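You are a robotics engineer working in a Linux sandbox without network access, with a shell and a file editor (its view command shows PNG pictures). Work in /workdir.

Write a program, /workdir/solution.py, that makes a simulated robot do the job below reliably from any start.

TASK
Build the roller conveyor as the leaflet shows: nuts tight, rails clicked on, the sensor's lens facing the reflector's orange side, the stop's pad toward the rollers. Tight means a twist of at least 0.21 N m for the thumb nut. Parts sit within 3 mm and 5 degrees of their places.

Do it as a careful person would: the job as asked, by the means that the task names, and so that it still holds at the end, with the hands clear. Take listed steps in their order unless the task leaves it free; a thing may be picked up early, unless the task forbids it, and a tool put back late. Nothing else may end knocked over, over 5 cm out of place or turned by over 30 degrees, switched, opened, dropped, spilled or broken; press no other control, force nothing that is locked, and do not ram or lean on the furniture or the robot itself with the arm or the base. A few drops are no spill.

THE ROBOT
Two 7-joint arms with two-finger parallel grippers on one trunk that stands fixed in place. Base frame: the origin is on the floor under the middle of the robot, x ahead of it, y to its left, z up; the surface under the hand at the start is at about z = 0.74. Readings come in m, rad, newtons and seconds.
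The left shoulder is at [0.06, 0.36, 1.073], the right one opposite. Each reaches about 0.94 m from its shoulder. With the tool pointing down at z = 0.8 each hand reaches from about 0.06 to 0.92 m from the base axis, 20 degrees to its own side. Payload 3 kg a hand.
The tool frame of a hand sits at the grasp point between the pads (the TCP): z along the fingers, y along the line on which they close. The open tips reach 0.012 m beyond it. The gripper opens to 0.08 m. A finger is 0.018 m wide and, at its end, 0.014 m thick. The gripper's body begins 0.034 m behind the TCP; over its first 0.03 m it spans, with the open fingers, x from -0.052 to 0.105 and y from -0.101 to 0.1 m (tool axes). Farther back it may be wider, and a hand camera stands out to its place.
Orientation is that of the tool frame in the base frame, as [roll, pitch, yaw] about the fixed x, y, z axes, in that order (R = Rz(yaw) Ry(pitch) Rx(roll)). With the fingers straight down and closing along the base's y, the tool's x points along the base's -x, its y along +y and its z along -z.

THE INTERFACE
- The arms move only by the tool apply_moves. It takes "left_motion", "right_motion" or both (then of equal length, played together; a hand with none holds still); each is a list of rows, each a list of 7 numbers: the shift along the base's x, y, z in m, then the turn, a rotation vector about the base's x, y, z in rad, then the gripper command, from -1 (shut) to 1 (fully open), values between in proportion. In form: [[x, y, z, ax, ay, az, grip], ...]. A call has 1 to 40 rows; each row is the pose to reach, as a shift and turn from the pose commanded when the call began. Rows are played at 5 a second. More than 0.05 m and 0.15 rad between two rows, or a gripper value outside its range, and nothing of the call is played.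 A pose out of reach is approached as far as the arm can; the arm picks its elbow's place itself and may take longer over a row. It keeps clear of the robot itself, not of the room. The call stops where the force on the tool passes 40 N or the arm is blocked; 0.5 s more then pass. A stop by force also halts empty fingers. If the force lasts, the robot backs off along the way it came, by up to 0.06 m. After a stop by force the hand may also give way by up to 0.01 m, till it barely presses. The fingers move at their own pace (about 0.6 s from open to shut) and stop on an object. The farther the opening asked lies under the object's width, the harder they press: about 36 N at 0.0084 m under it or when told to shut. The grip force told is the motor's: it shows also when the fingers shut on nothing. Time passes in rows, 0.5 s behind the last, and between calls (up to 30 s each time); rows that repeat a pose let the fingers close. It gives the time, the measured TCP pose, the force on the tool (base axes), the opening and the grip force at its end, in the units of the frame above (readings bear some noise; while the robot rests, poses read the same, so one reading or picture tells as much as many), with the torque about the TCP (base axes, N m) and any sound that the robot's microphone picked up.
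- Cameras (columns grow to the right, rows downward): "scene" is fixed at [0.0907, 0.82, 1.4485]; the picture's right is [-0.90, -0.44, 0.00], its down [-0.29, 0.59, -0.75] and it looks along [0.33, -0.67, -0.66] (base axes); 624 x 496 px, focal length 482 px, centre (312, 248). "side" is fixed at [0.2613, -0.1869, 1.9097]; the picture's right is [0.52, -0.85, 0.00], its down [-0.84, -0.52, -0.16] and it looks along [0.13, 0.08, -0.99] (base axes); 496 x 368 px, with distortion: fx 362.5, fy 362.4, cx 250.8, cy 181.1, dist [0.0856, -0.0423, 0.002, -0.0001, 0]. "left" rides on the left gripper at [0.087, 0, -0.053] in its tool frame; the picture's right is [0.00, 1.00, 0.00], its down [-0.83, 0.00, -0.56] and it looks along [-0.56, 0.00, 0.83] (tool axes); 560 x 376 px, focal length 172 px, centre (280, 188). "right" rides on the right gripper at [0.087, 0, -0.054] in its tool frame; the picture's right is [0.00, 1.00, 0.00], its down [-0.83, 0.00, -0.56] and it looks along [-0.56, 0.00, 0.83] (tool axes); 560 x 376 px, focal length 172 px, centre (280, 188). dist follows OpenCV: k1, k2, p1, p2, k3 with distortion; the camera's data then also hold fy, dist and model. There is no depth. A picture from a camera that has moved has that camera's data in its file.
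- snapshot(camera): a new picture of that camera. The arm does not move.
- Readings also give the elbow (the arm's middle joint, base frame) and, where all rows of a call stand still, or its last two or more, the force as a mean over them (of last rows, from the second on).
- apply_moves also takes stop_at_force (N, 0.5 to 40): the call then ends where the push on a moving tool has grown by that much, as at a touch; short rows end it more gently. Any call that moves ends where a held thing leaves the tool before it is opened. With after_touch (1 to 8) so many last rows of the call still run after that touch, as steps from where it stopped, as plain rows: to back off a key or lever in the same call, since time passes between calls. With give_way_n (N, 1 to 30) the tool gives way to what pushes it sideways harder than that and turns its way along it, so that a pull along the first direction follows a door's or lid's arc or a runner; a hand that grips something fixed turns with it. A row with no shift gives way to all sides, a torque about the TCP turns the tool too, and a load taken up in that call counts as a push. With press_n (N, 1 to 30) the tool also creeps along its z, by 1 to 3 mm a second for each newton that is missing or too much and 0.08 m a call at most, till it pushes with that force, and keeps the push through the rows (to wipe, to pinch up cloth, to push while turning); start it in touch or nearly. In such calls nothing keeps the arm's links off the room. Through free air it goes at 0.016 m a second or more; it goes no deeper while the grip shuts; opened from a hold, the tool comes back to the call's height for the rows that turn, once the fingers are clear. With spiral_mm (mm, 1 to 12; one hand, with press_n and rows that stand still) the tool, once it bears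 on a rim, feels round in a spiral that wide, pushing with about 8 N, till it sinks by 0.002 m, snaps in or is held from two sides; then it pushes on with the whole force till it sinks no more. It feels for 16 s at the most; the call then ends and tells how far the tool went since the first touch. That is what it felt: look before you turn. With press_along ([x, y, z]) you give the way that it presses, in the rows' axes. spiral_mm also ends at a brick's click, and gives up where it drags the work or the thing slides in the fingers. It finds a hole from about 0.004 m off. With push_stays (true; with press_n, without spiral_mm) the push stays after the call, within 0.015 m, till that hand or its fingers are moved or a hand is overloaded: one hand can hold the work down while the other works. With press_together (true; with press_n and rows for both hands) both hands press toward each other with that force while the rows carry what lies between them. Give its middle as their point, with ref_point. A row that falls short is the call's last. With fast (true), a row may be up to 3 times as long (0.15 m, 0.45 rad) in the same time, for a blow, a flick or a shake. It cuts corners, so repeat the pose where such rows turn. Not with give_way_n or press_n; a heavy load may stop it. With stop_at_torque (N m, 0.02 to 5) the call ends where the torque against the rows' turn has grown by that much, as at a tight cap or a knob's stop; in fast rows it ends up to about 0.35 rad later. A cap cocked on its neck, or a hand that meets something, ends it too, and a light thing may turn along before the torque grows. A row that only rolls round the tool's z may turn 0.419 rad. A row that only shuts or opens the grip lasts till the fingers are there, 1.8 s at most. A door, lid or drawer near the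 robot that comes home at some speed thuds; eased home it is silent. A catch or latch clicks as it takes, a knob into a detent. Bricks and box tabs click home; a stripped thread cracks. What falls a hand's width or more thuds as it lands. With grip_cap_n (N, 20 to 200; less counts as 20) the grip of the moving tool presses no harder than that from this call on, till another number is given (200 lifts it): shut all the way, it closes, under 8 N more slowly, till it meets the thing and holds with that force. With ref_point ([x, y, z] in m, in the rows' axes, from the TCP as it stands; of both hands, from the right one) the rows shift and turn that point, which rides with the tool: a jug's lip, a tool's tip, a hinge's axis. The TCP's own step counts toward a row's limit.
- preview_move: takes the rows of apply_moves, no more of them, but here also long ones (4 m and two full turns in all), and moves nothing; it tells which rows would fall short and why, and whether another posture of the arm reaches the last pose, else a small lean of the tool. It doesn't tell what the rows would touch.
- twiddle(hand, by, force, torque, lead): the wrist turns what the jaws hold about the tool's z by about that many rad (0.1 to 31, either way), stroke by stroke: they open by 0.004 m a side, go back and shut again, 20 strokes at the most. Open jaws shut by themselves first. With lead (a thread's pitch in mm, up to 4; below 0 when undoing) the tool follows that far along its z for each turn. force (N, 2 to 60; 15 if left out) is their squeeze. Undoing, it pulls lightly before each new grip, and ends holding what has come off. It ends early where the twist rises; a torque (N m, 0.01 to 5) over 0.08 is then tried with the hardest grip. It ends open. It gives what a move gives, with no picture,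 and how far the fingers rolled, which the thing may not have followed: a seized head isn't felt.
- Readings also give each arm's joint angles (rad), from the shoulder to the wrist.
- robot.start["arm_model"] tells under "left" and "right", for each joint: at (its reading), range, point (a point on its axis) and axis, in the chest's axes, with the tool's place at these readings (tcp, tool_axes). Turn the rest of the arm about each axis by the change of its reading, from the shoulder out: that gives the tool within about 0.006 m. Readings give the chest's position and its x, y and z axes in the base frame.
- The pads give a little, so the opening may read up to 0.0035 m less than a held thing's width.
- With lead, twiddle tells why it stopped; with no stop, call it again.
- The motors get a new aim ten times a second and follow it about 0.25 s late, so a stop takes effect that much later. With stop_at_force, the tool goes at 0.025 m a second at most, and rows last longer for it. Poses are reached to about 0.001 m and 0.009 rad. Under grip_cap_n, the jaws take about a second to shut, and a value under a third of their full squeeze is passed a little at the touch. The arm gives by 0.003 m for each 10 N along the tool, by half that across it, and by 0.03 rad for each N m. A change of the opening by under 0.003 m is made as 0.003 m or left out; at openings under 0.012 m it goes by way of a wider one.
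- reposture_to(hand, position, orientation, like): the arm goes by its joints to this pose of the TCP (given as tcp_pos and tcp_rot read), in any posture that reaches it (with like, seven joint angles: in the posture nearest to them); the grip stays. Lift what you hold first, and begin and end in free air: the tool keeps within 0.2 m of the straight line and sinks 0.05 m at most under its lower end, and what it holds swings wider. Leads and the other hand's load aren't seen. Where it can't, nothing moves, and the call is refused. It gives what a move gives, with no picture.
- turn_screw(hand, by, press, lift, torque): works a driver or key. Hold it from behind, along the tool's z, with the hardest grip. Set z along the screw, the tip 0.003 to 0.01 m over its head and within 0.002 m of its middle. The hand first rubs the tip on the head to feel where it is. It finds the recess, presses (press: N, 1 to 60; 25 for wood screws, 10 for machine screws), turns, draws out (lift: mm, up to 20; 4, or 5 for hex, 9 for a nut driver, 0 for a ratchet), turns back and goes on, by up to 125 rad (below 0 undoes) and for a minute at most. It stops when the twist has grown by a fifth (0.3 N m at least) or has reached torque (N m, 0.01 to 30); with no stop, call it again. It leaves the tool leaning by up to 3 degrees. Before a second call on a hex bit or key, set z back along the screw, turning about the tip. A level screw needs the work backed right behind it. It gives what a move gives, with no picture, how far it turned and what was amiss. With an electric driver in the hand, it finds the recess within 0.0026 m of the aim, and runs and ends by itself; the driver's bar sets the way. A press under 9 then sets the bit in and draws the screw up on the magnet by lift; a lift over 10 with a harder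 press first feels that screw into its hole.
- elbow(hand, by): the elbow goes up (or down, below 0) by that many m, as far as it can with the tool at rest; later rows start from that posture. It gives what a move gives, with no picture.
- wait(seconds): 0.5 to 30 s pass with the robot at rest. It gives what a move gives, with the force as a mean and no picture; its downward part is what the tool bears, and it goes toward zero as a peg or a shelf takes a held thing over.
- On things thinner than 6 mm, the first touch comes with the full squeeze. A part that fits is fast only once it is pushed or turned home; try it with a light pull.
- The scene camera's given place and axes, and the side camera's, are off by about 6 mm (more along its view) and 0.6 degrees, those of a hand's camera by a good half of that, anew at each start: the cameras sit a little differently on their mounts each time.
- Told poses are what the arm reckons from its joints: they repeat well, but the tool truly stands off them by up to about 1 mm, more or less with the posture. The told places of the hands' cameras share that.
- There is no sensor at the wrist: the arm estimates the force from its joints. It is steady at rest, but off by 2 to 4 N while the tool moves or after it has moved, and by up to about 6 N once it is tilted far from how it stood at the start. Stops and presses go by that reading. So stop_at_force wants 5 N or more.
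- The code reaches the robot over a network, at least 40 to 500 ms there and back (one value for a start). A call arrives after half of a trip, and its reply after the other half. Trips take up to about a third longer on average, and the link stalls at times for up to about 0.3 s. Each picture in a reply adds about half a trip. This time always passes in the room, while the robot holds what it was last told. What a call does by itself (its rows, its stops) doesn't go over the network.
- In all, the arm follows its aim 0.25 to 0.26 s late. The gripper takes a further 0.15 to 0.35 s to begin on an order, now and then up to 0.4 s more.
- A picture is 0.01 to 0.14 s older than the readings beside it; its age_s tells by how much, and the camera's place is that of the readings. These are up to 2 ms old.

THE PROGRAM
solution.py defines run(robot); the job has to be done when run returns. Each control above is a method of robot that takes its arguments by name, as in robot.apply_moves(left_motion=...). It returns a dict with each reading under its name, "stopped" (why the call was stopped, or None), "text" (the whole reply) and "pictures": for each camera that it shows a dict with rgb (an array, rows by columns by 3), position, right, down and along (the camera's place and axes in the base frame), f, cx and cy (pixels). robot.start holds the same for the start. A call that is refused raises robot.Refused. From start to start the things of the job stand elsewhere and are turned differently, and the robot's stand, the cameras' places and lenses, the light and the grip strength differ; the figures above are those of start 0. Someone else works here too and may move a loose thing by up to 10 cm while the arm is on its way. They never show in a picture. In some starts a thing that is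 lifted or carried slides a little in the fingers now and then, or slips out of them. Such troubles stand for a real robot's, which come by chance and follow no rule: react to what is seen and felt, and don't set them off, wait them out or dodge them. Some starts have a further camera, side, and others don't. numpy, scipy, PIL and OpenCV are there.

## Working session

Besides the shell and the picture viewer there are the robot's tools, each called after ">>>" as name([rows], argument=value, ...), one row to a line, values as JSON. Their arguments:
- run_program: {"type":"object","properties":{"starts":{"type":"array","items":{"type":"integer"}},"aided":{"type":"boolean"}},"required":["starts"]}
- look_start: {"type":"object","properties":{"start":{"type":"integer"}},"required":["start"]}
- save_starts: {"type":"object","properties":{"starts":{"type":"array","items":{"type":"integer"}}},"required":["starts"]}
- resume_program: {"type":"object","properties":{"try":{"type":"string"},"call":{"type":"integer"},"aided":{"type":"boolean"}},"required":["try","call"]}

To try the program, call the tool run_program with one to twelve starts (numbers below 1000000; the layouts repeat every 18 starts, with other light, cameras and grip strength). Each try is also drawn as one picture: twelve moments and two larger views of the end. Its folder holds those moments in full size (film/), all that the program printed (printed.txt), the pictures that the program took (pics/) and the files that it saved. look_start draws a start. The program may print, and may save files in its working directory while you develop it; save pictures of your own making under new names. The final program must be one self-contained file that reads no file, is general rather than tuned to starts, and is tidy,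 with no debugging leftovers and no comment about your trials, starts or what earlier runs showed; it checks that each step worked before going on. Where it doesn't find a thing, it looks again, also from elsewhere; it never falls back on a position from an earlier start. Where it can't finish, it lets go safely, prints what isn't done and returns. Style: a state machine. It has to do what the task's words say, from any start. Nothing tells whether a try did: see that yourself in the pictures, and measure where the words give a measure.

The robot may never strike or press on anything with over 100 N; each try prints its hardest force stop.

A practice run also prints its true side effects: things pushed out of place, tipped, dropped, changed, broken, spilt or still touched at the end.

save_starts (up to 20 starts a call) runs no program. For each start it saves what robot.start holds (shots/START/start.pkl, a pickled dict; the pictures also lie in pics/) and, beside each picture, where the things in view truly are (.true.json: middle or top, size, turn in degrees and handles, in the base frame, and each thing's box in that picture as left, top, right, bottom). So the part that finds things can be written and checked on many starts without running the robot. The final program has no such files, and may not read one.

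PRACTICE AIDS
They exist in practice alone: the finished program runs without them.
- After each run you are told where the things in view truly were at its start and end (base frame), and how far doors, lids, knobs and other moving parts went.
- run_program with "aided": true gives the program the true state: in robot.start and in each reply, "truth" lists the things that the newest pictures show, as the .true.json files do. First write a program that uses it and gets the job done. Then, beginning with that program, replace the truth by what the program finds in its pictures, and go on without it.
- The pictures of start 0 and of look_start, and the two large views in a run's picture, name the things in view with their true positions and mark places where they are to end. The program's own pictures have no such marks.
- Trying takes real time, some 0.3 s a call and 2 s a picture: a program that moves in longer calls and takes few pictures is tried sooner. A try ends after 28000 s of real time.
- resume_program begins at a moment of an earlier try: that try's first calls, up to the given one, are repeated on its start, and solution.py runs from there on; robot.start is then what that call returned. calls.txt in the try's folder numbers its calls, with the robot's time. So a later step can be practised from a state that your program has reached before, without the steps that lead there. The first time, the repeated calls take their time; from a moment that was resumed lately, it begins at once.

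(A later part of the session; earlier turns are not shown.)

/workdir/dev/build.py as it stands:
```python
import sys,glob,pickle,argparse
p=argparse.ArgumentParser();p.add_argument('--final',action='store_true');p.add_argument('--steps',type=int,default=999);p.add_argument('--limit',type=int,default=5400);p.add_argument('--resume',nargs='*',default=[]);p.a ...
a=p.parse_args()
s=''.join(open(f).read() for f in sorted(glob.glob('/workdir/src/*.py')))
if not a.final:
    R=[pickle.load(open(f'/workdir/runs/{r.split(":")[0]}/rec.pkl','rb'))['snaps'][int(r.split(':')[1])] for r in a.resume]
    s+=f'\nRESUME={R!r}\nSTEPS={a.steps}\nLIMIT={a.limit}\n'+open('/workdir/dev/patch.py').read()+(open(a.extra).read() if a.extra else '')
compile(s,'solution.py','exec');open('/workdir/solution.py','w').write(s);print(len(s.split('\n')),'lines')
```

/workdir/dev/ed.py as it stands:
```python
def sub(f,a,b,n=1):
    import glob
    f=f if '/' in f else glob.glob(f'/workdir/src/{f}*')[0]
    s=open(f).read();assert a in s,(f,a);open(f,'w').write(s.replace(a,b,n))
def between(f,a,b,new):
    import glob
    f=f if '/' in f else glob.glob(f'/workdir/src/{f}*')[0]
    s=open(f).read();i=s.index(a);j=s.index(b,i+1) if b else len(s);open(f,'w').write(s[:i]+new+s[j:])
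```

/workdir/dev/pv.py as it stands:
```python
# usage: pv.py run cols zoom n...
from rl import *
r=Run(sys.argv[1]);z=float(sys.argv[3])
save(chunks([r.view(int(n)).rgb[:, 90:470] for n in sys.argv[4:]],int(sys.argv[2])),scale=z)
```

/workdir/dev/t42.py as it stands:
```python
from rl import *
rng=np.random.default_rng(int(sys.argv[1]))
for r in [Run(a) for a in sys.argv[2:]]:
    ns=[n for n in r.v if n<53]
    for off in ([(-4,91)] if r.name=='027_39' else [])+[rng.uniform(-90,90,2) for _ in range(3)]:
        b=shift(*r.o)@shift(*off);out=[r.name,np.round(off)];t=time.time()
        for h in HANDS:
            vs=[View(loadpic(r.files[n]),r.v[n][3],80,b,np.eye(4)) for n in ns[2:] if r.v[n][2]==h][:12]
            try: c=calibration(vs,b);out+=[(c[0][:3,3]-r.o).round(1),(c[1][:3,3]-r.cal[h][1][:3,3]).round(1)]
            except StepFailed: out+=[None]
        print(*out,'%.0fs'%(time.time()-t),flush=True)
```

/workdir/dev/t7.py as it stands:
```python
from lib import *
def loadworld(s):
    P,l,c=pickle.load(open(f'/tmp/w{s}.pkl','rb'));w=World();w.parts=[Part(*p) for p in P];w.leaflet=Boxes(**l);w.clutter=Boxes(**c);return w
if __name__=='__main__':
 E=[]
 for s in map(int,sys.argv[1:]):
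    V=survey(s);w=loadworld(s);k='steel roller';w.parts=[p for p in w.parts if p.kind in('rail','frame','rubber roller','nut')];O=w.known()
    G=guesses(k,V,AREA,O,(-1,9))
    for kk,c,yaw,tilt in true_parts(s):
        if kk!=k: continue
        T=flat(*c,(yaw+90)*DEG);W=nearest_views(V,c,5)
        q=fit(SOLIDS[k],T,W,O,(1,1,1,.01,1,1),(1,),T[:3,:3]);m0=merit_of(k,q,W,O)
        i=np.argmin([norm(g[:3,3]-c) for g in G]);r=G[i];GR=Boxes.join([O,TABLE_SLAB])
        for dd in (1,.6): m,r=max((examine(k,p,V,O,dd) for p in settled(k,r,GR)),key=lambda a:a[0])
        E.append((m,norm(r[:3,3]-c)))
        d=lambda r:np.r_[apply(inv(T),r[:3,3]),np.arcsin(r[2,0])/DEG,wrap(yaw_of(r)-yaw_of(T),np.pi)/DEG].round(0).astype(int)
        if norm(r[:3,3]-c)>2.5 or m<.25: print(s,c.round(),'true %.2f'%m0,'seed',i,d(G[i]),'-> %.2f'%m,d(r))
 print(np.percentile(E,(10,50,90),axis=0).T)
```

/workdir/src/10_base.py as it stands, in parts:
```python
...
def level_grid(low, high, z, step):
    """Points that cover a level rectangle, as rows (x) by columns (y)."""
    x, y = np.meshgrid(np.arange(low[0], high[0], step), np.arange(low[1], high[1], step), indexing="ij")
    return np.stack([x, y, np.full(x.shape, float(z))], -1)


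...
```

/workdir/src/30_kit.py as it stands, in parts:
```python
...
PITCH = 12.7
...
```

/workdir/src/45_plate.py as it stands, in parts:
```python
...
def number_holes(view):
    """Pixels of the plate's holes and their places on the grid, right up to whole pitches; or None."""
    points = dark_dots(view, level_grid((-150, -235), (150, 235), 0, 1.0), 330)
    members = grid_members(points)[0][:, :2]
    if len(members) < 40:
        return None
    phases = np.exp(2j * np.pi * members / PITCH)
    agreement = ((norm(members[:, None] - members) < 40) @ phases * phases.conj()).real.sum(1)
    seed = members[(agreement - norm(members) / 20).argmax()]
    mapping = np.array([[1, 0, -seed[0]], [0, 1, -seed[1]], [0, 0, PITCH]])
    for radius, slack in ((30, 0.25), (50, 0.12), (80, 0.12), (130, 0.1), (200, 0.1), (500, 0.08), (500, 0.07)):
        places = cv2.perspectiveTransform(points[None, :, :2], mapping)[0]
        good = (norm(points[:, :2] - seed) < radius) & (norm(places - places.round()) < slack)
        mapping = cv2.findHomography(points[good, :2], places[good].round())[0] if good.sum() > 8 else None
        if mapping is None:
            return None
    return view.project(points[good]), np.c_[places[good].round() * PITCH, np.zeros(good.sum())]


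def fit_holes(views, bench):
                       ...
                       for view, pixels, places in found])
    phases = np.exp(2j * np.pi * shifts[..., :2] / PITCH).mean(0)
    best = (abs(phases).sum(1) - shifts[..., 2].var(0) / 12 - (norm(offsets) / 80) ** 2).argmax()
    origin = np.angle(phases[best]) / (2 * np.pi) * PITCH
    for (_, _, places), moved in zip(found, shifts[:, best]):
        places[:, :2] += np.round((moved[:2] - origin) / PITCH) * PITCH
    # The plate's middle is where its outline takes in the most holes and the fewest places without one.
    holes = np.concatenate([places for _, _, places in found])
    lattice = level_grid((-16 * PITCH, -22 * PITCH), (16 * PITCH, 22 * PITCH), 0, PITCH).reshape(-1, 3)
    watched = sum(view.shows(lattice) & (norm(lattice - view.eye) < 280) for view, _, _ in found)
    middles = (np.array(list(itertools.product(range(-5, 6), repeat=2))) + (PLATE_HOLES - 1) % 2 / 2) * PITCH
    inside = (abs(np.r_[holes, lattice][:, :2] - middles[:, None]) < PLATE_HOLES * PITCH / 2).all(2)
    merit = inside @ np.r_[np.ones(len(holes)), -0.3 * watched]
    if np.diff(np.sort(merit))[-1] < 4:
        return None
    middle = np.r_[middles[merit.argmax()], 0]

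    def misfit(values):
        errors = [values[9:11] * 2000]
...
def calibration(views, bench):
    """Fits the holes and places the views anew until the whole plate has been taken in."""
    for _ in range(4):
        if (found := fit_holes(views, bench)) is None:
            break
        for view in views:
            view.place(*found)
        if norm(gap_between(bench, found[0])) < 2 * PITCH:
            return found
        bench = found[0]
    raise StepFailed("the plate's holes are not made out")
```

```bash
cd /workdir/dev; cat > e.py <<'EOF'
from ed import *
sub('45','level_grid((-16 * PITCH, -22 * PITCH), (16 * PITCH, 22 * PITCH), 0, PITCH).reshape(-1, 3)','PITCH * level_grid((-11, -18), (12, 19), 0, 1).reshape(-1, 3)')
sub('45','range(-5, 6), repeat=2','range(-8, 9), repeat=2')
sub('45','< 2 * PITCH:','< PITCH / 2:')
EOF
python3 e.py; sed -i 's/range(3)\]/range(7)]/' t42.py; sed -i "s/out+=\[(c\[0\]\[:3,3\]-r.o).round(1),(c\[1\]\[:3,3\]-r.cal\[h\]\[1\]\[:3,3\]).round(1)\]/out+=['%.0f'%norm(c[0][:3,3]-r.o)]/" t42.py
(timeout 560 python3 t42.py 1 027_39 022_21 027_31 027_30 > /tmp/a.txt 2>&1 & timeout 560 python3 t42.py 2 027_47 022_19 020_22 020_18 > /tmp/b.txt 2>&1; wait); cat /tmp/a.txt /tmp/b.txt | grep -v -E "\] [012] [012] " ; cat /tmp/a.txt /tmp/b.txt | wc -l
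```

```text
027_39 [  9. -85.] None 1 2s
022_21 [-53. -43.] 0 None 2s
022_21 [ 45. -40.] 0 None 3s
022_21 [-3. 87.] 0 None 2s
022_21 [83. 40.] 0 None 2s
022_21 [  7. -40.] 0 None 2s
027_31 [-61.  85.] 0 None 2s
027_31 [22. 50.] 0 None 2s
027_31 [20. 75.] 0 None 2s
027_31 [ -7. -79.] None 1 3s
027_31 [25. 63.] 0 None 3s
027_30 [ 2. 46.] 1 None 2s
027_30 [-63.  58.] 1 None 2s
027_30 [33. 52.] 1 None 2s
027_30 [-56. -75.] None 1 2s
027_47 [ 57. -73.] None 1 2s
027_47 [-56. -80.] None 1 3s
027_47 [ 11. -63.] None 1 2s
022_19 [70. 50.] 1 None 2s
022_19 [-33.  76.] 1 None 2s
020_22 [-71. -71.] None 2 2s
020_22 [-54.  69.] 2 None 2s
020_22 [32. 63.] 2 None 2s
020_18 [  4. -51.] None 2 2s
020_18 [-72. -83.] None 2 2s
020_18 [72. 60.] 1 None 2s
020_18 [-21.  85.] 1 None 2s
57
```

```bash
cd /workdir/dev; cat > e.py <<'EOF'
from ed import *
sub('45','level_grid((-11, -18), (12, 19), 0, 1)','level_grid((-14, -22), (15, 23), 0, 1)')
sub('45','level_grid((-150, -235), (150, 235), 0, 1.0)','level_grid((-190, -290), (190, 290), 0, 1.0)')
EOF
python3 e.py; sed -i 's/+\[rng.uniform/+[(3,-5)]+[rng.uniform/' t42.py
(timeout 560 python3 t42.py 1 027_39 022_21 027_31 027_30 > /tmp/a.txt 2>&1 & timeout 560 python3 t42.py 2 027_47 022_19 020_22 020_18 > /tmp/b.txt 2>&1; wait); cat /tmp/a.txt /tmp/b.txt | grep -v -E "\] [012] [012] " ; cat /tmp/a.txt /tmp/b.txt | wc -l
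```

```text
027_39 [  9. -85.] None 1 3s
022_21 [83. 40.] 0 None 2s
65
```

```bash
cd /workdir/dev; cat all.sh; cat t9.py; (timeout 300 python3 t9.py 14 > /tmp/a.txt 2>&1 & timeout 300 python3 t9.py 6 > /tmp/b.txt 2>&1; wait); cut -c1-150 /tmp/a.txt /tmp/b.txt
```

```text
f=$1; shift
python3 $f 0 1 2 3 4 5 6 7 8 >/tmp/o1 2>&1 & python3 $f 9 10 11 12 13 14 15 16 17 >/tmp/o2 2>&1; wait; cat /tmp/o1 /tmp/o2
from t7 import *
class FakeRobot:
    class Refused(Exception): pass
    def preview_move(self,**k): return {'text':'every row is in reach'}
def mkarms(s):
    d=pickle.load(open(f'/workdir/shots/{s}/start.pkl','rb'));cal=pickle.load(open('/workdir/dev/cal.pkl','rb'))
    arms=[Arm(FakeRobot(),d,set(),h) for h in HANDS]
    for a in arms: a.bench,a.mount=cal[s,a.hand];a.told_aim=a.bench@a.resting_pose
    return arms
def tooltxt(t):
    return '%s yaw%d lean%d'%(t[:3,3].round().astype(int),yaw_of(t@DOWN)/DEG,np.arccos(min(1,-t[2,2]))/DEG)
if __name__=='__main__':
  V='-v' in sys.argv
  for s in map(int,[a for a in sys.argv[1:] if a!='-v']):
    w=loadworld(s);arms=mkarms(s);P=Planner(w,arms);out=[];t0=time.time()
    for it in range(45):
        job=next((j for j in w.jobs if not j.done),None)
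        if not job: break
        if job.kind=='rail' and job.part: job.fast=True;continue
        t=time.time()
        try: st=P.next_step(job)
        except StepFailed as e:
            out.append('FAIL '+str(e));
            if job.part: job.fast=True
            else:
                p=next(p for p in w.loose if p.kind==job.kind);w.forget(p);w.add(Part(job.kind,job.seat))
            continue
        P.busy=st.arm
        if isinstance(st,Fastening):
            job.fast=True;out.append('%sS%.1f'%(st.arm.hand[0].upper(),st.cost))
            if V: print(job.name,'screw',st.arm.hand,tooltxt(st.tool),'%.1f'%st.cost)
        else:
            g=grasps_of(st.part.kind)[st.grasp]
            if V: print(job.name,'|',st.part.kind,'fit' if st.job else 'ASIDE',st.arm.hand,tooltxt(st.part.pose@st.spin@g.tool),st.opening,'->',tooltxt(st.goal@g.tool),st.release,'cost %.1f'%st.cost,'%.1fs'%(time.time()-t))
            out.append('%s%s%s%.1f'%(st.arm.hand[0].upper(),'' if st.job else '*ASIDE*',st.part.kind[:3],st.cost))
            w.forget(st.part);w.add(Part(st.part.kind,st.job.seat if st.job else st.goal))
            st.arm.told_aim=st.arm.bench@raised(st.goal@g.tool,40)
    print(s,'%.0fs'%(time.time()-t0),*out)
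14 47s L*ASIDE*sto0.7 R*ASIDE*ste1.0 R*ASIDE*ste0.5 R*ASIDE*ste0.5 Lfra0.7 Lfra0.1 Lnut0.3 LS0.5 Lnut0.0 LS0.0 Rrub1.0 Rrub4.3 Rste0.3 Rste0.5 Rste0.5
6 61s R*ASIDE*rub0.9 L*ASIDE*ste1.5 R*ASIDE*ste1.0 Lfra0.6 Lfra0.1 Lnut0.1 LS0.0 Lnut0.0 LS0.0 Rrub0.8 Rrub2.1 Lste0.8 Lste0.6 Lste0.9 Rste1.7 Rste1.1
```

```bash
cd /workdir; cut -c150-400 /tmp/a.txt /tmp/b.txt; python3 dev/build.py
```

```text
5 Rste2.1 Rste2.8 Rste3.3 Rrai0.5 Rrai3.6 Rref2.1 Rsen0.7 Lsto1.5
1 Rste2.1 Rrai0.5 Rrai0.6 Lref1.5 R*ASIDE*sen1.1 Lsen4.4 Rsto0.7
2507 lines
```

>>> run_program(starts=[32,33,34,35,42,36], aided=true)

```text
start 32: the program ran to its end; ended at 958 s after 440 calls; force stops 0; side effects: none; picture: runs/028_start32/film.png
truly, at the start (base frame, m): side frame middle [0.73, 0.251, 0.766], turned -167.0 degrees; side frame middle [0.647, 0.406, 0.766], turned -7.0 degrees; steel roller middle [0.621, -0.134, 0.763], turned -109.0 degrees; steel roller middle [0.568, -0.24, 0.75], turned 91.0 degrees; steel roller middle [0.838, -0.082, 0.75], turned 170.0 degrees; steel roller middle [0.724, -0.193, 0.763], turned 87.0 degrees; rubber roller middle [0.517, -0.443, 0.75], turned 91.0 degrees; steel roller middle [0.646, -0.011, 0.763], turned 44.0 degrees; rubber roller middle [0.735, -0.593, 0.75], turned -126.0 degrees; steel roller middle [0.789, -0.388, 0.75], turned -20.0 degrees; light sensor middle [0.417, -0.32, 0.782], turned -105.0 degrees; reflector middle [0.438, -0.229, 0.782], turned -137.0 degrees; end stop middle [0.519, -0.13, 0.775], turned 58.0 degrees; thumb nut middle [0.459, 0.155, 0.749], turned 158.0 degrees; guide rail middle [0.829, -0.385, 0.749], turned -92.0 degrees; thumb nut middle [0.521, 0.112, 0.749], turned 36.0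 degrees
truly, at the end (base frame, m): side frame middle [0.723, -0.03, 0.779], turned 90.0 degrees; side frame middle [0.578, -0.03, 0.779], turned -90.0 degrees; steel roller middle [0.649, 0.093, 0.788], turned -90.0 degrees; steel roller middle [0.65, -0.082, 0.788], turned 90.0 degrees; steel roller middle [0.65, -0.153, 0.788], turned 89.0 degrees; steel roller middle [0.651, 0.023, 0.788], turned 90.0 degrees; rubber roller middle [0.65, -0.117, 0.788], turned 89.0 degrees; steel roller middle [0.65, 0.058, 0.788], turned -91.0 degrees; rubber roller middle [0.65, -0.047, 0.788], turned -91.0 degrees; steel roller middle [0.65, -0.012, 0.788], turned 89.0 degrees; light sensor middle [0.593, 0.143, 0.795], turned -90.0 degrees; reflector middle [0.71, 0.143, 0.795], turned -90.0 degrees; end stop middle [0.65, -0.199, 0.788], turned -90.0 degrees; thumb nut middle [0.561, -0.03, 0.765], turned 83.0 degrees; guide rail middle [0.606, -0.029, 0.807], turned -90.0 degrees; thumb nut middle [0.739, -0.03, 0.765], turned 4.0 degrees
calls 440 pics 122 sim 958.3 real 1577 cpu 188 0 fails #440 The conveyor is built.

start 33: the program ran to its end; ended at 982 s after 470 calls; force stops 0; side effects: none; picture: runs/028_start33/film.png
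truly, at the start (base frame, m): side frame middle [0.673, 0.36, 0.766], turned 4.0 degrees; side frame middle [0.558, 0.502, 0.766], turned 157.0 degrees; steel roller middle [0.461, -0.083, 0.75], turned 85.0 degrees; steel roller middle [0.55, -0.168, 0.76], turned 0.0 degrees; steel roller middle [0.855, -0.193, 0.75], turned 179.0 degrees; steel roller middle [0.688, 0.075, 0.763], turned -115.0 degrees; rubber roller middle [0.763, -0.056, 0.763], turned 85.0 degrees; steel roller middle [0.59, -0.008, 0.763], turned -69.0 degrees; rubber roller middle [0.67, -0.168, 0.76], turned 0.0 degrees; steel roller middle [0.584, -0.406, 0.75], turned 112.0 degrees; light sensor middle [0.429, 0.358, 0.782], turned 147.0 degrees; reflector middle [0.782, 0.056, 0.782], turned 122.0 degrees; end stop middle [0.474, 0.016, 0.781], turned 132.0 degrees; thumb nut middle [0.52, 0.164, 0.749], turned 114.0 degrees; guide rail middle [0.579, -0.278, 0.749], turned 1.0 degrees; thumb nut middle [0.45, 0.184, 0.749], turned -146.0 degrees
truly, at the end (base frame, m): side frame middle [0.578, 0.12, 0.779], turned -90.0 degrees; side frame middle [0.723, 0.12, 0.779], turned 90.0 degrees; steel roller middle [0.651, 0.068, 0.788], turned 89.0 degrees; steel roller middle [0.65, 0.173, 0.788], turned 90.0 degrees; steel roller middle [0.651, -0.002, 0.788], turned -90.0 degrees; steel roller middle [0.65, 0.208, 0.788], turned -90.0 degrees; rubber roller middle [0.651, 0.033, 0.788], turned 90.0 degrees; steel roller middle [0.65, 0.243, 0.788], turned -90.0 degrees; rubber roller middle [0.651, 0.103, 0.788], turned 90.0 degrees; steel roller middle [0.65, 0.138, 0.788], turned 90.0 degrees; light sensor middle [0.593, 0.293, 0.795], turned -90.0 degrees; reflector middle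 [0.71, 0.293, 0.795], turned -90.0 degrees; end stop middle [0.65, -0.048, 0.788], turned -90.0 degrees; thumb nut middle [0.561, 0.12, 0.765], turned 79.0 degrees; guide rail middle [0.606, 0.12, 0.807], turned 90.0 degrees; thumb nut middle [0.739, 0.12, 0.765], turned -100.0 degrees
calls 470 pics 130 sim 982.4 real 1592 cpu 221 1 fails #470 The conveyor is built.

start 34: the program ran to its end; ended at 1159 s after 565 calls; force stops 0; side effects: rc eye on the floor; picture: runs/028_start34/film.png
truly, at the start (base frame, m): side frame middle [0.51, 0.393, 0.766], turned -180.0 degrees; side frame middle [0.483, 0.535, 0.766], turned -4.0 degrees; steel roller middle [0.576, 0.024, 0.763], turned 109.0 degrees; steel roller middle [0.803, -0.133, 0.75], turned -13.0 degrees; steel roller middle [0.406, -0.151, 0.756], turned -66.0 degrees; steel roller middle [0.561, 0.167, 0.763], turned -90.0 degrees; rubber roller middle [0.433, 0.052, 0.762], turned 104.0 degrees; steel roller middle [0.577, -0.096, 0.75], turned -77.0 degrees; rubber roller middle [0.716, -0.045, 0.75], turned -175.0 degrees; steel roller middle [0.67, 0.109, 0.761], turned 94.0 degrees; light sensor middle [0.421, -0.042, 0.782], turned -145.0 degrees; reflector middle [0.547, 0.329, 0.782], turned -22.0 degrees; end stop middle [0.518, -0.171, 0.781], turned 24.0 degrees; thumb nut middle [0.421, 0.315, 0.749], turned -136.0 degrees; guide rail middle [0.474, -0.39, 0.749], turned 177.0 degrees; thumb nut middle [0.421, 0.219, 0.749], turned -160.0 degrees
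truly, at the end (base frame, m): side frame middle [0.623, 0.12, 0.779], turned 90.0 degrees; side frame middle [0.478, 0.12, 0.779], turned -90.0 degrees; steel roller middle [0.55, 0.173, 0.788], turned 90.0 degrees; steel roller middle [0.551, 0.138, 0.788], turned 91.0 degrees; steel roller middle [0.55, 0.067, 0.788], turned -90.0 degrees; steel roller middle [0.55, 0.208, 0.788], turned -90.0 degrees; rubber roller middle [0.55, 0.102, 0.788], turned 90.0 degrees; steel roller middle [0.551, -0.003, 0.788], turned -90.0 degrees; rubber roller middle [0.55, 0.032, 0.788], turned -90.0 degrees; steel roller middle [0.55, 0.242, 0.788], turned 89.0 degrees; light sensor middle [0.418, 0.643, 0.015], turned -82.0 degrees; reflector middle [0.61, 0.292, 0.795], turned -90.0 degrees; end stop middle [0.518, -0.171, 0.781], turned 24.0 degrees; thumb nut middle [0.639, 0.12, 0.765], turned -164.0 degrees; guide rail middle [0.595, 0.12, 0.807], turned -90.0 degrees; thumb nut middle [0.461, 0.12, 0.765], turned 173.0 degrees
calls 565 pics 185 sim 1158.9 real 1743 cpu 204 2 fails #565 Not done: sensor, stop

start 35: the program ran to its end; ended at 1206 s after 469 calls; force stops 0; side effects: none; picture: runs/028_start35/film.png
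truly, at the start (base frame, m): side frame middle [0.493, 0.317, 0.766], turned 6.0 degrees; side frame middle [0.488, 0.449, 0.766], turned -175.0 degrees; steel roller middle [0.266, -0.316, 0.75], turned 6.0 degrees; steel roller middle [0.4, -0.218, 0.76], turned 0.0 degrees; steel roller middle [0.693, -0.057, 0.75], turned -43.0 degrees; steel roller middle [0.537, -0.092, 0.763], turned 57.0 degrees; rubber roller middle [0.36, -0.218, 0.76], turned 0.0 degrees; steel roller middle [0.402, 0.002, 0.763], turned 164.0 degrees; rubber roller middle [0.523, -0.211, 0.756], turned -123.0 degrees; steel roller middle [0.494, 0.11, 0.763], turned 19.0 degrees; light sensor middle [0.299, 0.324, 0.782], turned 55.0 degrees; reflector middle [0.342, -0.103, 0.782], turned 42.0 degrees; end stop middle [0.265, -0.091, 0.775], turned -176.0 degrees; thumb nut middle [0.267, 0.036, 0.749], turned 137.0 degrees; guide rail middle [0.462, -0.325, 0.749], turned 1.0 degrees; thumb nut middle [0.371, 0.174, 0.749], turned -2.0 degrees
truly, at the end (base frame, m): side frame middle [0.428, 0.07, 0.779], turned -90.0 degrees; side frame middle [0.573, 0.07, 0.779], turned 90.0 degrees; steel roller middle [0.5, -0.053, 0.788], turned 90.0 degrees; steel roller middle [0.5, 0.123, 0.788], turned 90.0 degrees; steel roller middle [0.501, 0.157, 0.788], turned -90.0 degrees; steel roller middle [0.5, 0.087, 0.788], turned 90.0 degrees; rubber roller middle [0.501, -0.018, 0.788], turned 90.0 degrees; steel roller middle [0.5, 0.017, 0.788], turned -90.0 degrees; rubber roller middle [0.5, 0.052, 0.788], turned -90.0 degrees; steel roller middle [0.5, 0.192, 0.788], turned 90.0 degrees; light sensor middle [0.443, 0.242, 0.795], turned -90.0 degrees; reflector middle [0.56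, 0.242, 0.795], turned -89.0 degrees; end stop middle [0.5, -0.099, 0.788], turned -90.0 degrees; thumb nut middle [0.589, 0.07, 0.765], turned 118.0 degrees; guide rail middle [0.545, 0.07, 0.807], turned 90.0 degrees; thumb nut middle [0.411, 0.07, 0.765], turned -30.0 degrees
calls 469 pics 131 sim 1206.2 real 1835 cpu 204 2 fails #469 The conveyor is built.

start 42: the program ran to its end; ended at 1071 s after 452 calls; force stops 0; side effects: none; picture: runs/028_start42/film.png
truly, at the start (base frame, m): side frame middle [0.48, 0.401, 0.766], turned 180.0 degrees; side frame middle [0.479, 0.528, 0.766], turned 13.0 degrees; steel roller middle [0.359, 0.212, 0.75], turned 0.0 degrees; steel roller middle [0.409, -0.071, 0.75], turned -130.0 degrees; steel roller middle [0.565, 0.206, 0.763], turned 169.0 degrees; steel roller middle [0.724, -0.047, 0.75], turned 44.0 degrees; rubber roller middle [0.485, -0.043, 0.763], turned 3.0 degrees; steel roller middle [0.536, 0.089, 0.763], turned 62.0 degrees; rubber roller middle [0.541, -0.186, 0.756], turned -66.0 degrees; steel roller middle [0.65, -0.168, 0.76], turned 0.0 degrees; light sensor middle [0.336, -0.228, 0.782], turned 160.0 degrees; reflector middle [0.605, -0.088, 0.782], turned 149.0 degrees; end stop middle [0.402, -0.169, 0.781], turned 27.0 degrees; thumb nut middle [0.317, 0.029, 0.749], turned -3.0 degrees; guide rail middle [0.476, -0.283, 0.749], turned 0.0 degrees; thumb nut middle [0.419, 0.017, 0.749], turned 24.0 degrees
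truly, at the end (base frame, m): side frame middle [0.623, 0.12, 0.779], turned 90.0 degrees; side frame middle [0.478, 0.12, 0.779], turned -90.0 degrees; steel roller middle [0.55, 0.243, 0.788], turned 92.0 degrees; steel roller middle [0.551, -0.002, 0.788], turned -90.0 degrees; steel roller middle [0.55, 0.208, 0.788], turned 90.0 degrees; steel roller middle [0.55, 0.068, 0.788], turned 90.0 degrees; rubber roller middle [0.55, 0.103, 0.788], turned -90.0 degrees; steel roller middle [0.551, 0.137, 0.788], turned 90.0 degrees; rubber roller middle [0.55, 0.033, 0.788], turned -90.0 degrees; steel roller middle [0.55, 0.173, 0.788], turned 90.0 degrees; light sensor middle [0.493, 0.293, 0.795], turned -90.0 degrees; reflector middle [0.61, 0.292, 0.795], turned -90.0 degrees; end stop middle [0.55, -0.049, 0.788], turned -90.0 degrees; thumb nut middle [0.639, 0.12, 0.765], turned 6.0 degrees; guide rail middle [0.595, 0.12, 0.807], turned -90.0 degrees; thumb nut middle [0.461, 0.12, 0.765], turned -8.0 degrees
calls 452 pics 124 sim 1070.6 real 1633 cpu 162 1 fails #452 The conveyor is built.

start 36: the program ran to its end; ended at 1259 s after 624 calls; force stops 1, the hardest at 40 N; side effects: none; picture: runs/028_start36/film.png
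truly, at the start (base frame, m): side frame middle [0.475, 0.225, 0.766], turned 175.0 degrees; side frame middle [0.413, 0.431, 0.766], turned 132.0 degrees; steel roller middle [0.428, -0.189, 0.763], turned -6.0 degrees; steel roller middle [0.425, -0.323, 0.756], turned -77.0 degrees; steel roller middle [0.463, -0.002, 0.763], turned 73.0 degrees; steel roller middle [0.375, -0.498, 0.75], turned -97.0 degrees; rubber roller middle [0.307, -0.215, 0.75], turned 100.0 degrees; steel roller middle [0.522, -0.117, 0.763], turned 32.0 degrees; rubber roller middle [0.555, -0.246, 0.75], turned 96.0 degrees; steel roller middle [0.773, -0.24, 0.75], turned -150.0 degrees; light sensor middle [0.311, -0.063, 0.763], turned -66.0 degrees; reflector middle [0.64, -0.185, 0.782], turned 151.0 degrees; end stop middle [0.335, 0.005, 0.775], turned -92.0 degrees; thumb nut middle [0.294, 0.114, 0.749], turned -12.0 degrees; guide rail middle [0.497, -0.399, 0.749], turned 3.0 degrees; thumb nut middle [0.312, 0.051, 0.749], turned -107.0 degrees
truly, at the end (base frame, m): side frame middle [0.428, -0.03, 0.779], turned -90.0 degrees; side frame middle [0.572, -0.03, 0.779], turned 90.0 degrees; steel roller middle [0.5, 0.023, 0.788], turned -90.0 degrees; steel roller middle [0.5, -0.152, 0.788], turned -90.0 degrees; steel roller middle [0.5, -0.012, 0.788], turned 90.0 degrees; steel roller middle [0.5, 0.093, 0.788], turned -90.0 degrees; rubber roller middle [0.5, -0.047, 0.788], turned 90.0 degrees; steel roller middle [0.499, -0.083, 0.788], turned 90.0 degrees; rubber roller middle [0.501, -0.117, 0.788], turned 90.0 degrees; steel roller middle [0.5, 0.058, 0.788], turned -90.0 degrees; light sensor middle [0.443, 0.142, 0.795], turned -90.0 degrees; reflector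 middle [0.56, 0.142, 0.795], turned -90.0 degrees; end stop middle [0.469, 0.291, 0.767], turned -89.0 degrees; thumb nut middle [0.589, -0.03, 0.765], turned 43.0 degrees; guide rail middle [0.456, -0.03, 0.807], turned 90.0 degrees; thumb nut middle [0.411, -0.03, 0.765], turned -99.0 degrees
calls 624 pics 161 sim 1258.5 real 1938 cpu 190 10 fails #624 Not done: stop
```

```bash
cd /workdir; n=$(grep -n "== .* sensor |" runs/028_start34/log.txt | head -1 | cut -d: -f1); sed -n "$((n-1)),$((n+30))p" runs/028_start34/log.txt | sed -E 's/ +/ /g' | cut -c1-200; for s in 33 35 42; do grep PRINT runs/028_start$s/log.txt; done
```

```text
.. choose #403 [ 0.1 0.4 -0. 2.2 0. 0.6 -1.5] [-0.6 -0.7 0.1 2.8 0.1 1.1 -0.5]
== #404 t938 sensor | sensor fit left [-128.7 -162.9 56.5] y-144.1 t0.6 45 -> [-57.2 172. 69. ] y-90.0 t0.0 43 cost 0.7 0s
 sight sensor [406, 408] m0.39 [-130.9 -161.4 -12.5] y-54.8 t0.6 d [-0.4 0. 0.1 0.1 0.1 -0.7] terr[-0.3 -1.1 0.2] yaw-145.0 tilt0
 feel #410 left 0.2 err [ 0.3 -0.3 0.2 -0.3 -0.1 -0.1] F [-1.2, 1.2, -1.1] w44.7
 grip w30.5 g 33.7
 #412 STOP stopped in row 25 (left hand): the held thing left the tool; the commanded pose is now the heard thud F [-2.0, 1.8, 2.3] [-57. 172.3 112.1] y-89.8 t0.2
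PRINT carry: the left arm was stopped: stopped in row 25 (left hand): the held thing left the tool; the commanded pose is now the measured one
 > recover #412
 #413 STOP None heard thud, thud F [-0.8, 1.4, -1.8] [-57.2 172.2 137.1] y-89.8 t0.2
 feel #413 left -0.0 err [-0.1 -0.1 0. -0. 0.1 -0. ] F [-0.8, 1.4, -1.8] w0.0
 > search #413
 sight sensor [415, 417, 419] m0.00 [-62.4 175.1 42.4] y-3.0 t0.5 d [-2.7 3.1 -0.6 -0.3 0.1 -3.2] terr[ 72.1 -347.7 822.1] yaw-82.0 tilt90
 missing {'sensor': 1} 0s
 > search_table #419
 missing {'sensor': 1} 1s
 missing {'sensor': 1} 1s
.. choose #448 [-0.1 -0.7 -0.3 2.8 -0.2 1.1 -0.3] [ 0. 0.7 0.7 1.8 -0.1 1.2 0.8]
 > search_table #448
 missing {'sensor': 1} 1s
 missing {'sensor': 1} 1s
.. choose #477 [0.2 0.1 0.1 2.5 0.2 1. 0.2] [-0.6 -0.7 0.2 2.8 0.1 1.1 -0.6]
 > search_table #477
 missing {'sensor': 1} 1s
 missing {'sensor': 1} 1s
.. choose #506 [-0.2 -0.7 -0.2 2.8 -0.2 1.1 -0.3] [-0.1 0.6 0.8 2. -0.1 1.1 0.8]
 > search_table #506
 missing {'sensor': 1} 1s
 missing {'sensor': 1} 1s
.. choose #535 [0.1 0.1 0.2 2.5 0.2 1.1 0.2] [-0.7 -0.7 0.2 2.8 0.2 1.1 -0.6]
 > search_table #535
 missing {'sensor': 1} 1s
 missing {'sensor': 1} 1s
PRINT carry: the left arm was stopped: stopped in row 13 (left hand): the held thing left the tool; the commanded pose is now the measured one
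PRINT The conveyor is built.
PRINT approach: the frame is not where it was
PRINT carry: the right arm was stopped: stopped in row 5 (right hand): the held thing left the tool; the commanded pose is now the measured one
PRINT The conveyor is built.
PRINT approach: the steel roller is not where it was
PRINT The conveyor is built.
```

```bash
cd /workdir; grep -n -E "stop|PRINT|STOP" runs/028_start36/log.txt | grep -v "force on the tool changed" | sed -E 's/ +/ /g' | cut -c1-200 | head -60
```

```text
9: found stop m0.63 [-164.7 32. 57.2] y62.9 t179.5 terr[ 0.2 0. -0.1] yaw-92.0 tilt180
87: #184 STOP stopped in row 30 (left hand): the force on the tool passed its limit at 40 N (the reading heard None F [1.7, 0.3, 2.0] [-89.1 0.8 25.7] y156.1 t4.1
135: #276 STOP stopped in row 9 (right hand): the held thing left the tool; the commanded pose is now the heard None F [-1.4, -0.5, 0.3] [ -54.9 -208.8 69.7] y9.2 t0.4
136:PRINT carry: the right arm was stopped: stopped in row 9 (right hand): the held thing left the tool; the commanded pose is now the measured one
228: #427 STOP stopped in row 3 (left hand): it sank and bears again, or is held from two sides; the comm heard None F [-0.4, 1.0, 1.8] [-174. -127.5 65.8] y-90.1 t46.7
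229: spiral [ -0.1 -3.6 -11.9 -1.8 0.2 -0.2] 6s stopped in row 3 (left hand): it sank and bears again, or is held from two sides; the commanded pose is now the measured one
240:== #446 t947 stop | stop ASIDE left [-176.3 35.3 22.1] y-1.8 t29.6 35 -> [-30.6 320. 25.3] y0.0 t60.0 33 cost 8.8 2s
241: sight stop [448, 450] m0.38 [-165.2 32.1 57.7] y67.9 t179.6 d [-0.5 0.1 0.5 -0. -0.1 0.2] terr[-0.4 0.1 0.4] yaw-92.0 tilt180
247: sight stop [460] m0.64 [ 4.3 317.6 14.6] y90.6 t87.9 d [-0.3 0.5 0.8 -0.2 2.1 0.4] terr[ 0.3 -0.6 1.6] yaw-89.0 tilt90
249:== #462 t972 stop | stop fit left [-58.4 320.1 21.4] y-179.5 t57.9 35 -> [ 4.5 -169.1 62.9] y180.0 t30.0 33 cost 7.8 0s
250: sight stop [465, 468] m0.57 [ 4.9 318.1 14.5] y91.2 t90.2 d [ 0.6 0.5 -0.1 -0.3 -2.3 0.3] terr[ 0.9 -0.3 0.1] yaw-89.0 tilt90
252:PRINT grasp: the fingers met something at the stop
256: sight stop [477, 479, 481] m0.56 [ 4.7 317.9 14.2] y90.3 t89.9 d [-0.3 -0.2 -0.2 0.6 0.2 -0.3] terr[ 0.7 -0.3 -0. ] yaw-89.0 tilt90
262:== #486 t1011 stop | stop fit left [-65.2 320.3 22.8] y-179.7 t59.9 35 -> [ 8.5 -169.1 69.9] y180.0 t30.0 33 cost 9.2 0s
263: sight stop [489, 491] m0.58 [ 5.1 317.9 14.4] y91.2 t90.2 d [ 0.4 -0. 0.2 -0.6 -0.3 0.3] terr[ 1.1 -0.5 0. ] yaw-89.0 tilt90
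265:PRINT grasp: the fingers met something at the stop
269: sight stop [498, 500, 502] m0.55 [ 5. 317.8 14.2] y90.3 t90.1 d [-0.1 -0.1 -0.2 0.6 0.1 -0.3] terr[ 1. -0.5 -0.1] yaw-89.0 tilt90
275:== #507 t1049 stop | stop fit left [-58. 320.2 18.6] y-179.6 t60.1 35 -> [ 4.5 -169.1 62.9] y180.0 t30.0 33 cost 10.0 0s
276: sight stop [510, 513] m0.58 [ 5.1 317.9 14.5] y91.5 t90.2 d [ 0.1 0.1 0.3 -0.8 -0.1 0.4] terr[ 1. -0.6 0.1] yaw-89.0 tilt90
278:PRINT grasp: the fingers met something at the stop
282: sight stop [520, 522, 524] m0.56 [ 5. 317.7 13.7] y90.4 t89.9 d [-0.1 -0.2 -0.8 0.8 0.3 -0.3] terr[ 1. -0.6 -0.6] yaw-89.0 tilt90
288:== #529 t1087 stop | stop fit left [-64.9 320. 22.3] y-179.6 t59.9 35 -> [ 8.5 -169.1 69.9] y180.0 t30.0 33 cost 10.2 0s
289: sight stop [532, 534] m0.59 [ 5. 318.1 14.4] y91.4 t89.9 d [ 0.1 0.4 0.7 -0.7 0. 0.3] terr[ 1. -0.4 0.1] yaw-89.0 tilt90
291:PRINT grasp: the fingers met something at the stop
295: sight stop [541, 543, 545] m0.54 [ 4.7 317.8 14.2] y90.3 t90.0 d [-0.3 -0.3 -0.2 0.8 -0.1 -0.3] terr[ 0.7 -0.5 -0.1] yaw-89.0 tilt90
301:== #550 t1125 stop | stop fit left [-70.4 320. 25.7] y-179.6 t60.0 35 -> [ 11.5 -169.1 75.1] y180.0 t30.0 33 cost 10.5 0s
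302: sight stop [553, 555] m0.55 [ 5.1 317.8 13.9] y90.9 t89.7 d [ 0.4 -0.1 -0.3 -0.6 0.3 0. ] terr[ 1.1 -0.6 -0.3] yaw-89.0 tilt90
304:PRINT grasp: the fingers met something at the stop
308: sight stop [562, 564, 566] m0.56 [ 4.9 317.8 13.9] y90.4 t90.0 d [-0.2 0.1 0. 0.5 -0.2 -0.1] terr[ 0.9 -0.5 -0.4] yaw-89.0 tilt90
314:== #571 t1162 stop | stop fit left [-58.1 320.2 18.4] y-179.6 t60.0 35 -> [ 4.5 -169.1 62.9] y180.0 t30.0 33 cost 11.0 0s
315: sight stop [574, 576] m0.57 [ 5.1 317.9 14.5] y91.1 t90.0 d [ 0.2 0. 0.6 -0.5 -0. 0.2] terr[ 1. -0.5 0.2] yaw-89.0 tilt90
317:PRINT grasp: the fingers met something at the stop
321: sight stop [583, 585, 587] m0.54 [ 4.9 317.9 13.8] y90.5 t90.0 d [-0.1 0.1 -0.7 0.5 0. -0.1] terr[ 0.9 -0.4 -0.5] yaw-89.0 tilt90
327:== #592 t1198 stop | stop fit left [-65. 320.1 22.4] y-179.5 t60.0 35 -> [ 8.5 -169.1 69.9] y180.0 t30.0 33 cost 11.2 0s
328: sight stop [595, 597] m0.58 [ 5. 318. 14.1] y91.1 t90.0 d [ 0.1 0.1 0.3 -0.4 -0.1 0.1] terr[ 1. -0.4 -0.3] yaw-89.0 tilt90
330:PRINT grasp: the fingers met something at the stop
334: sight stop [604, 606, 608] m0.53 [ 4.9 317.7 14.1] y90.2 t90.1 d [-0.1 -0.3 -0. 0.5 -0.1 -0.3] terr[ 0.9 -0.5 -0.3] yaw-89.0 tilt90
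340:== #613 t1235 stop | stop fit left [-70.2 320.1 25.4] y-179.7 t60.1 35 -> [ 11.5 -169.1 75.1] y180.0 t30.0 33 cost 11.5 0s
341: sight stop [616, 618] m0.57 [ 4.9 317.9 13.9] y91.2 t89.5 d [ 0. 0.2 -0.2 -0.7 0.6 0.3] terr[ 0.9 -0.5 -0.1] yaw-89.0 tilt90
343:PRINT grasp: the fingers met something at the stop
347:PRINT retire: the left arm falls short
348:PRINT Not done: stop
```

```bash
cd /workdir; sed -n "218,266p;342,348p" runs/028_start36/log.txt | sed -E 's/ +/ /g; s/the commanded pose.*heard/heard/' | cut -c1-200; cd dev; python3 pv.py 028_36 2 1 465 468
```

```text
== #410 t891 sensor | sensor ASIDE left [ -2.1 319.8 6.1] y0.1 t7.1 37 -> [-25.5 320. 13. ] y180.0 t0.0 35 cost 1.0 1s
 sight sensor [412, 414] m0.35 [-71.1 319.6 -0.8] y-179.4 t90.2 d [-0.9 -0.1 -2.3 0.5 -6.9 0.1] terr[ 0.9 -0.3 -0.7] yaw90.0 tilt90
.. choose #414 [ 0.7 0.3 -0.4 2.5 0.4 0.5 -0.1] [-0.6 -0.7 0.2 2.8 0.1 1.1 -0.6]
== #415 t896 sensor | sensor ASIDE left [ 2.4 319.8 5.3] y0.4 t45.2 37 -> [-175. -123.6 66.7] y-90.0 t45.0 35 cost 6.8 1s
 sight sensor [417, 419] m0.42 [-71. 319.6 -0.6] y-179.6 t89.1 d [ 0. -0. 0.2 -0.1 -1.1 -0.1] terr[ 0.9 -0.4 0.3] yaw90.0 tilt90
 feel #421 left -0.6 err [ 0.1 -0.2 -0.6 -0.1 -0. -0.1] F [-0.3, -1.3, 1.4] w36.7
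 grip w23.5 g 30.9
 align #424 held d [-0.6 -0.9 -0.3 0. -0. -0.1] drift [-0.5 0.4 -0.2 0. -0. -0.1] prior terr[ 0.9 0.2 -0.8] yaw0.0 tilt1 post terr[ 0.5 -0.4 0. ] 
 #426 STOP stopped in row 6 (left hand): the force on the tool changed by as much as was asked; the c heard None F [-1.7, 0.8, 1.8] [-173.9 -123.9 77.7] y-90.0 t44.9
 feel #426 left 15.8 err [ 0.7 -0.2 15.8 0.1 -0. 0.1] F [-1.7, 0.8, 1.8] w23.5
 #427 STOP stopped in row 3 (left hand): it sank and bears again, or is held from two sides; the comm heard None F [-0.4, 1.0, 1.8] [-174. -127.5 65.8] y-90.1 t46.7
 spiral [ -0.1 -3.6 -11.9 -1.8 0.2 -0.2] 6s stopped in row 3 (left hand): it sank and bears again, or is held from two sides; the commanded pose is now the measured one
 sight sensor [430] m0.58 [-174.9 -134.6 -6.4] y90.4 t0.1 d [ 0.1 -4.6 0.3 -0.1 -0. 0.4] terr[0.1 1. 0.3] yaw0.0 tilt0
.. choose #430 [ 1. 0.4 0.1 2.2 2.1 0.4 -2.5] [-0.6 -0.7 0.2 2.8 0.1 1.1 -0.6]
== #431 t925 sensor | sensor fit left [-174.9 -131.7 62.6] y0.4 t0.1 45 -> [-57.2 172. 69. ] y-90.0 t0.0 43 cost 1.8 0s
 sight sensor [433, 435] m0.29 [-174.4 -135.7 -7.6] y89.3 t0.1 d [ 0.5 -1.2 -1.2 -0.1 0. -1. ] terr[ 0.6 -0.1 -0.9] yaw0.0 tilt0
 feel #437 left 0.5 err [ 0.3 -0. 0.5 0.1 -0.1 -0. ] F [0.6, -2.1, 0.9] w44.8
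 grip w30.5 g 30.7
 align #440 held d [-0.7 -0.5 -0.2 -0. 0.1 -0.1] drift [ 0.1 0.3 0.1 0. 0. -0. ] prior terr[ 0.8 -0.3 -0.3] yaw-90.0 tilt0 post terr[ 0.1 -1.3 -0.2] 
 feel #442 left 3.4 err [ 0.8 -0.3 3.4 0.1 0.1 0. ] F [-1.7, 0.3, 9.6] w30.5
 sight sensor [445] m0.40 [-59.1 171.8 -0.4] y-0.0 t0.0 d [ 0.9 -0.2 -0.4 0. 0. -0. ] terr[ 0.4 -0.2 -0.7] yaw-90.0 tilt0
.. choose #445 [ 1. 0.1 -0.4 2.6 0.1 0.4 -1.1] [-0.6 -0.7 0.2 2.8 0.1 1.1 -0.6]
== #446 t947 stop | stop ASIDE left [-176.3 35.3 22.1] y-1.8 t29.6 35 -> [-30.6 320. 25.3] y0.0 t60.0 33 cost 8.8 2s
 sight stop [448, 450] m0.38 [-165.2 32.1 57.7] y67.9 t179.6 d [-0.5 0.1 0.5 -0. -0.1 0.2] terr[-0.4 0.1 0.4] yaw-92.0 tilt180
 feel #452 left 0.4 err [0.2 0.1 0.4 0. 0. 0. ] F [2.3, -0.8, 1.2] w35.1
 grip w20.8 g 30.9
 align #455 held d [ 0.6 -0.2 1. 0.1 0.1 0.1] drift [ 0. 0. -0. 0. -0. -0.] prior terr[1.6 0. 1.6] yaw-90.0 tilt91 post terr[ 0.4 -0.2 1.8] 
 #457 STOP stopped in row 9 (left hand): the force on the tool changed by as much as was asked; the c heard None F [-0.8, -0.5, 3.7] [-28.7 320.5 27.5] y0.1 t60.3
 feel #457 left 6.5 err [ 0.4 0.3 6.5 -0.2 0.5 0.1] F [-0.8, -0.5, 3.7] w20.8
 sight stop [460] m0.64 [ 4.3 317.6 14.6] y90.6 t87.9 d [-0.3 0.5 0.8 -0.2 2.1 0.4] terr[ 0.3 -0.6 1.6] yaw-89.0 tilt90
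.. choose #460 [ 0.5 0.7 -0.4 1.9 0.3 1.7 -0.1] [-0.6 -0.7 0.2 2.8 0.1 1.1 -0.6]
== #462 t972 stop | stop fit left [-58.4 320.1 21.4] y-179.5 t57.9 35 -> [ 4.5 -169.1 62.9] y180.0 t30.0 33 cost 7.8 0s
 sight stop [465, 468] m0.57 [ 4.9 318.1 14.5] y91.2 t90.2 d [ 0.6 0.5 -0.1 -0.3 -2.3 0.3] terr[ 0.9 -0.3 0.1] yaw-89.0 tilt90
 feel #472 left 41.0 err [-1.5 -0.1 41. 0.1 -0.3 0.1] F [1.5, -1.7, 1.2] w34.8
PRINT grasp: the fingers met something at the stop
 > recover #472
 feel #473 left -40.6 err [-1.7 0.2 40.6 0.1 -0.2 0.1] F [1.3, -0.4, 0.3] w34.8
 > search #473
 sight stop [477, 479, 481] m0.56 [ 4.7 317.9 14.2] y90.3 t89.9 d [-0.3 -0.2 -0.2 0.6 0.2 -0.3] terr[ 0.7 -0.3 -0. ] yaw-89.0 tilt90
 missing {} 0s
.. choose #481 [ 2.1 -0.1 -2.1 2.6 -0.2 0.6 0.2] [-0.6 -0.7 0.2 2.8 0.1 1.1 -0.6]
 > unwind #481
 REPOSTURE
.. choose #484 [-0.1 -0.7 -0.3 2.8 -0.2 1.1 -0.2] [-0.6 -0.7 0.2 2.8 0.1 1.1 -0.6]
== #486 t1011 stop | stop fit left [-65.2 320.3 22.8] y-179.7 t59.9 35 -> [ 8.5 -169.1 69.9] y180.0 t30.0 33 cost 9.2 0s
 sight stop [489, 491] m0.58 [ 5.1 317.9 14.4] y91.2 t90.2 d [ 0.4 -0. 0.2 -0.6 -0.3 0.3] terr[ 1.1 -0.5 0. ] yaw-89.0 tilt90
 feel #493 left 32.6 err [-1.7 0.4 32.6 0.1 0. -0.2] F [0.4, -2.1, 1.5] w35.1
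PRINT grasp: the fingers met something at the stop
 > recover #493
 feel #620 left 22.6 err [-2.1 0.1 22.6 -0.1 0.1 -0.1] F [-0.2, 0.7, 2.0] w35.4
PRINT grasp: the fingers met something at the stop
 > recover #620
.. choose #620 [ 2.9 -0.2 -2.6 2.9 -2.9 1. -0.1] [-0.6 -0.7 0.2 2.8 0.1 1.1 -0.6]
 > retire #620
PRINT retire: the left arm falls short
PRINT Not done: stop
```

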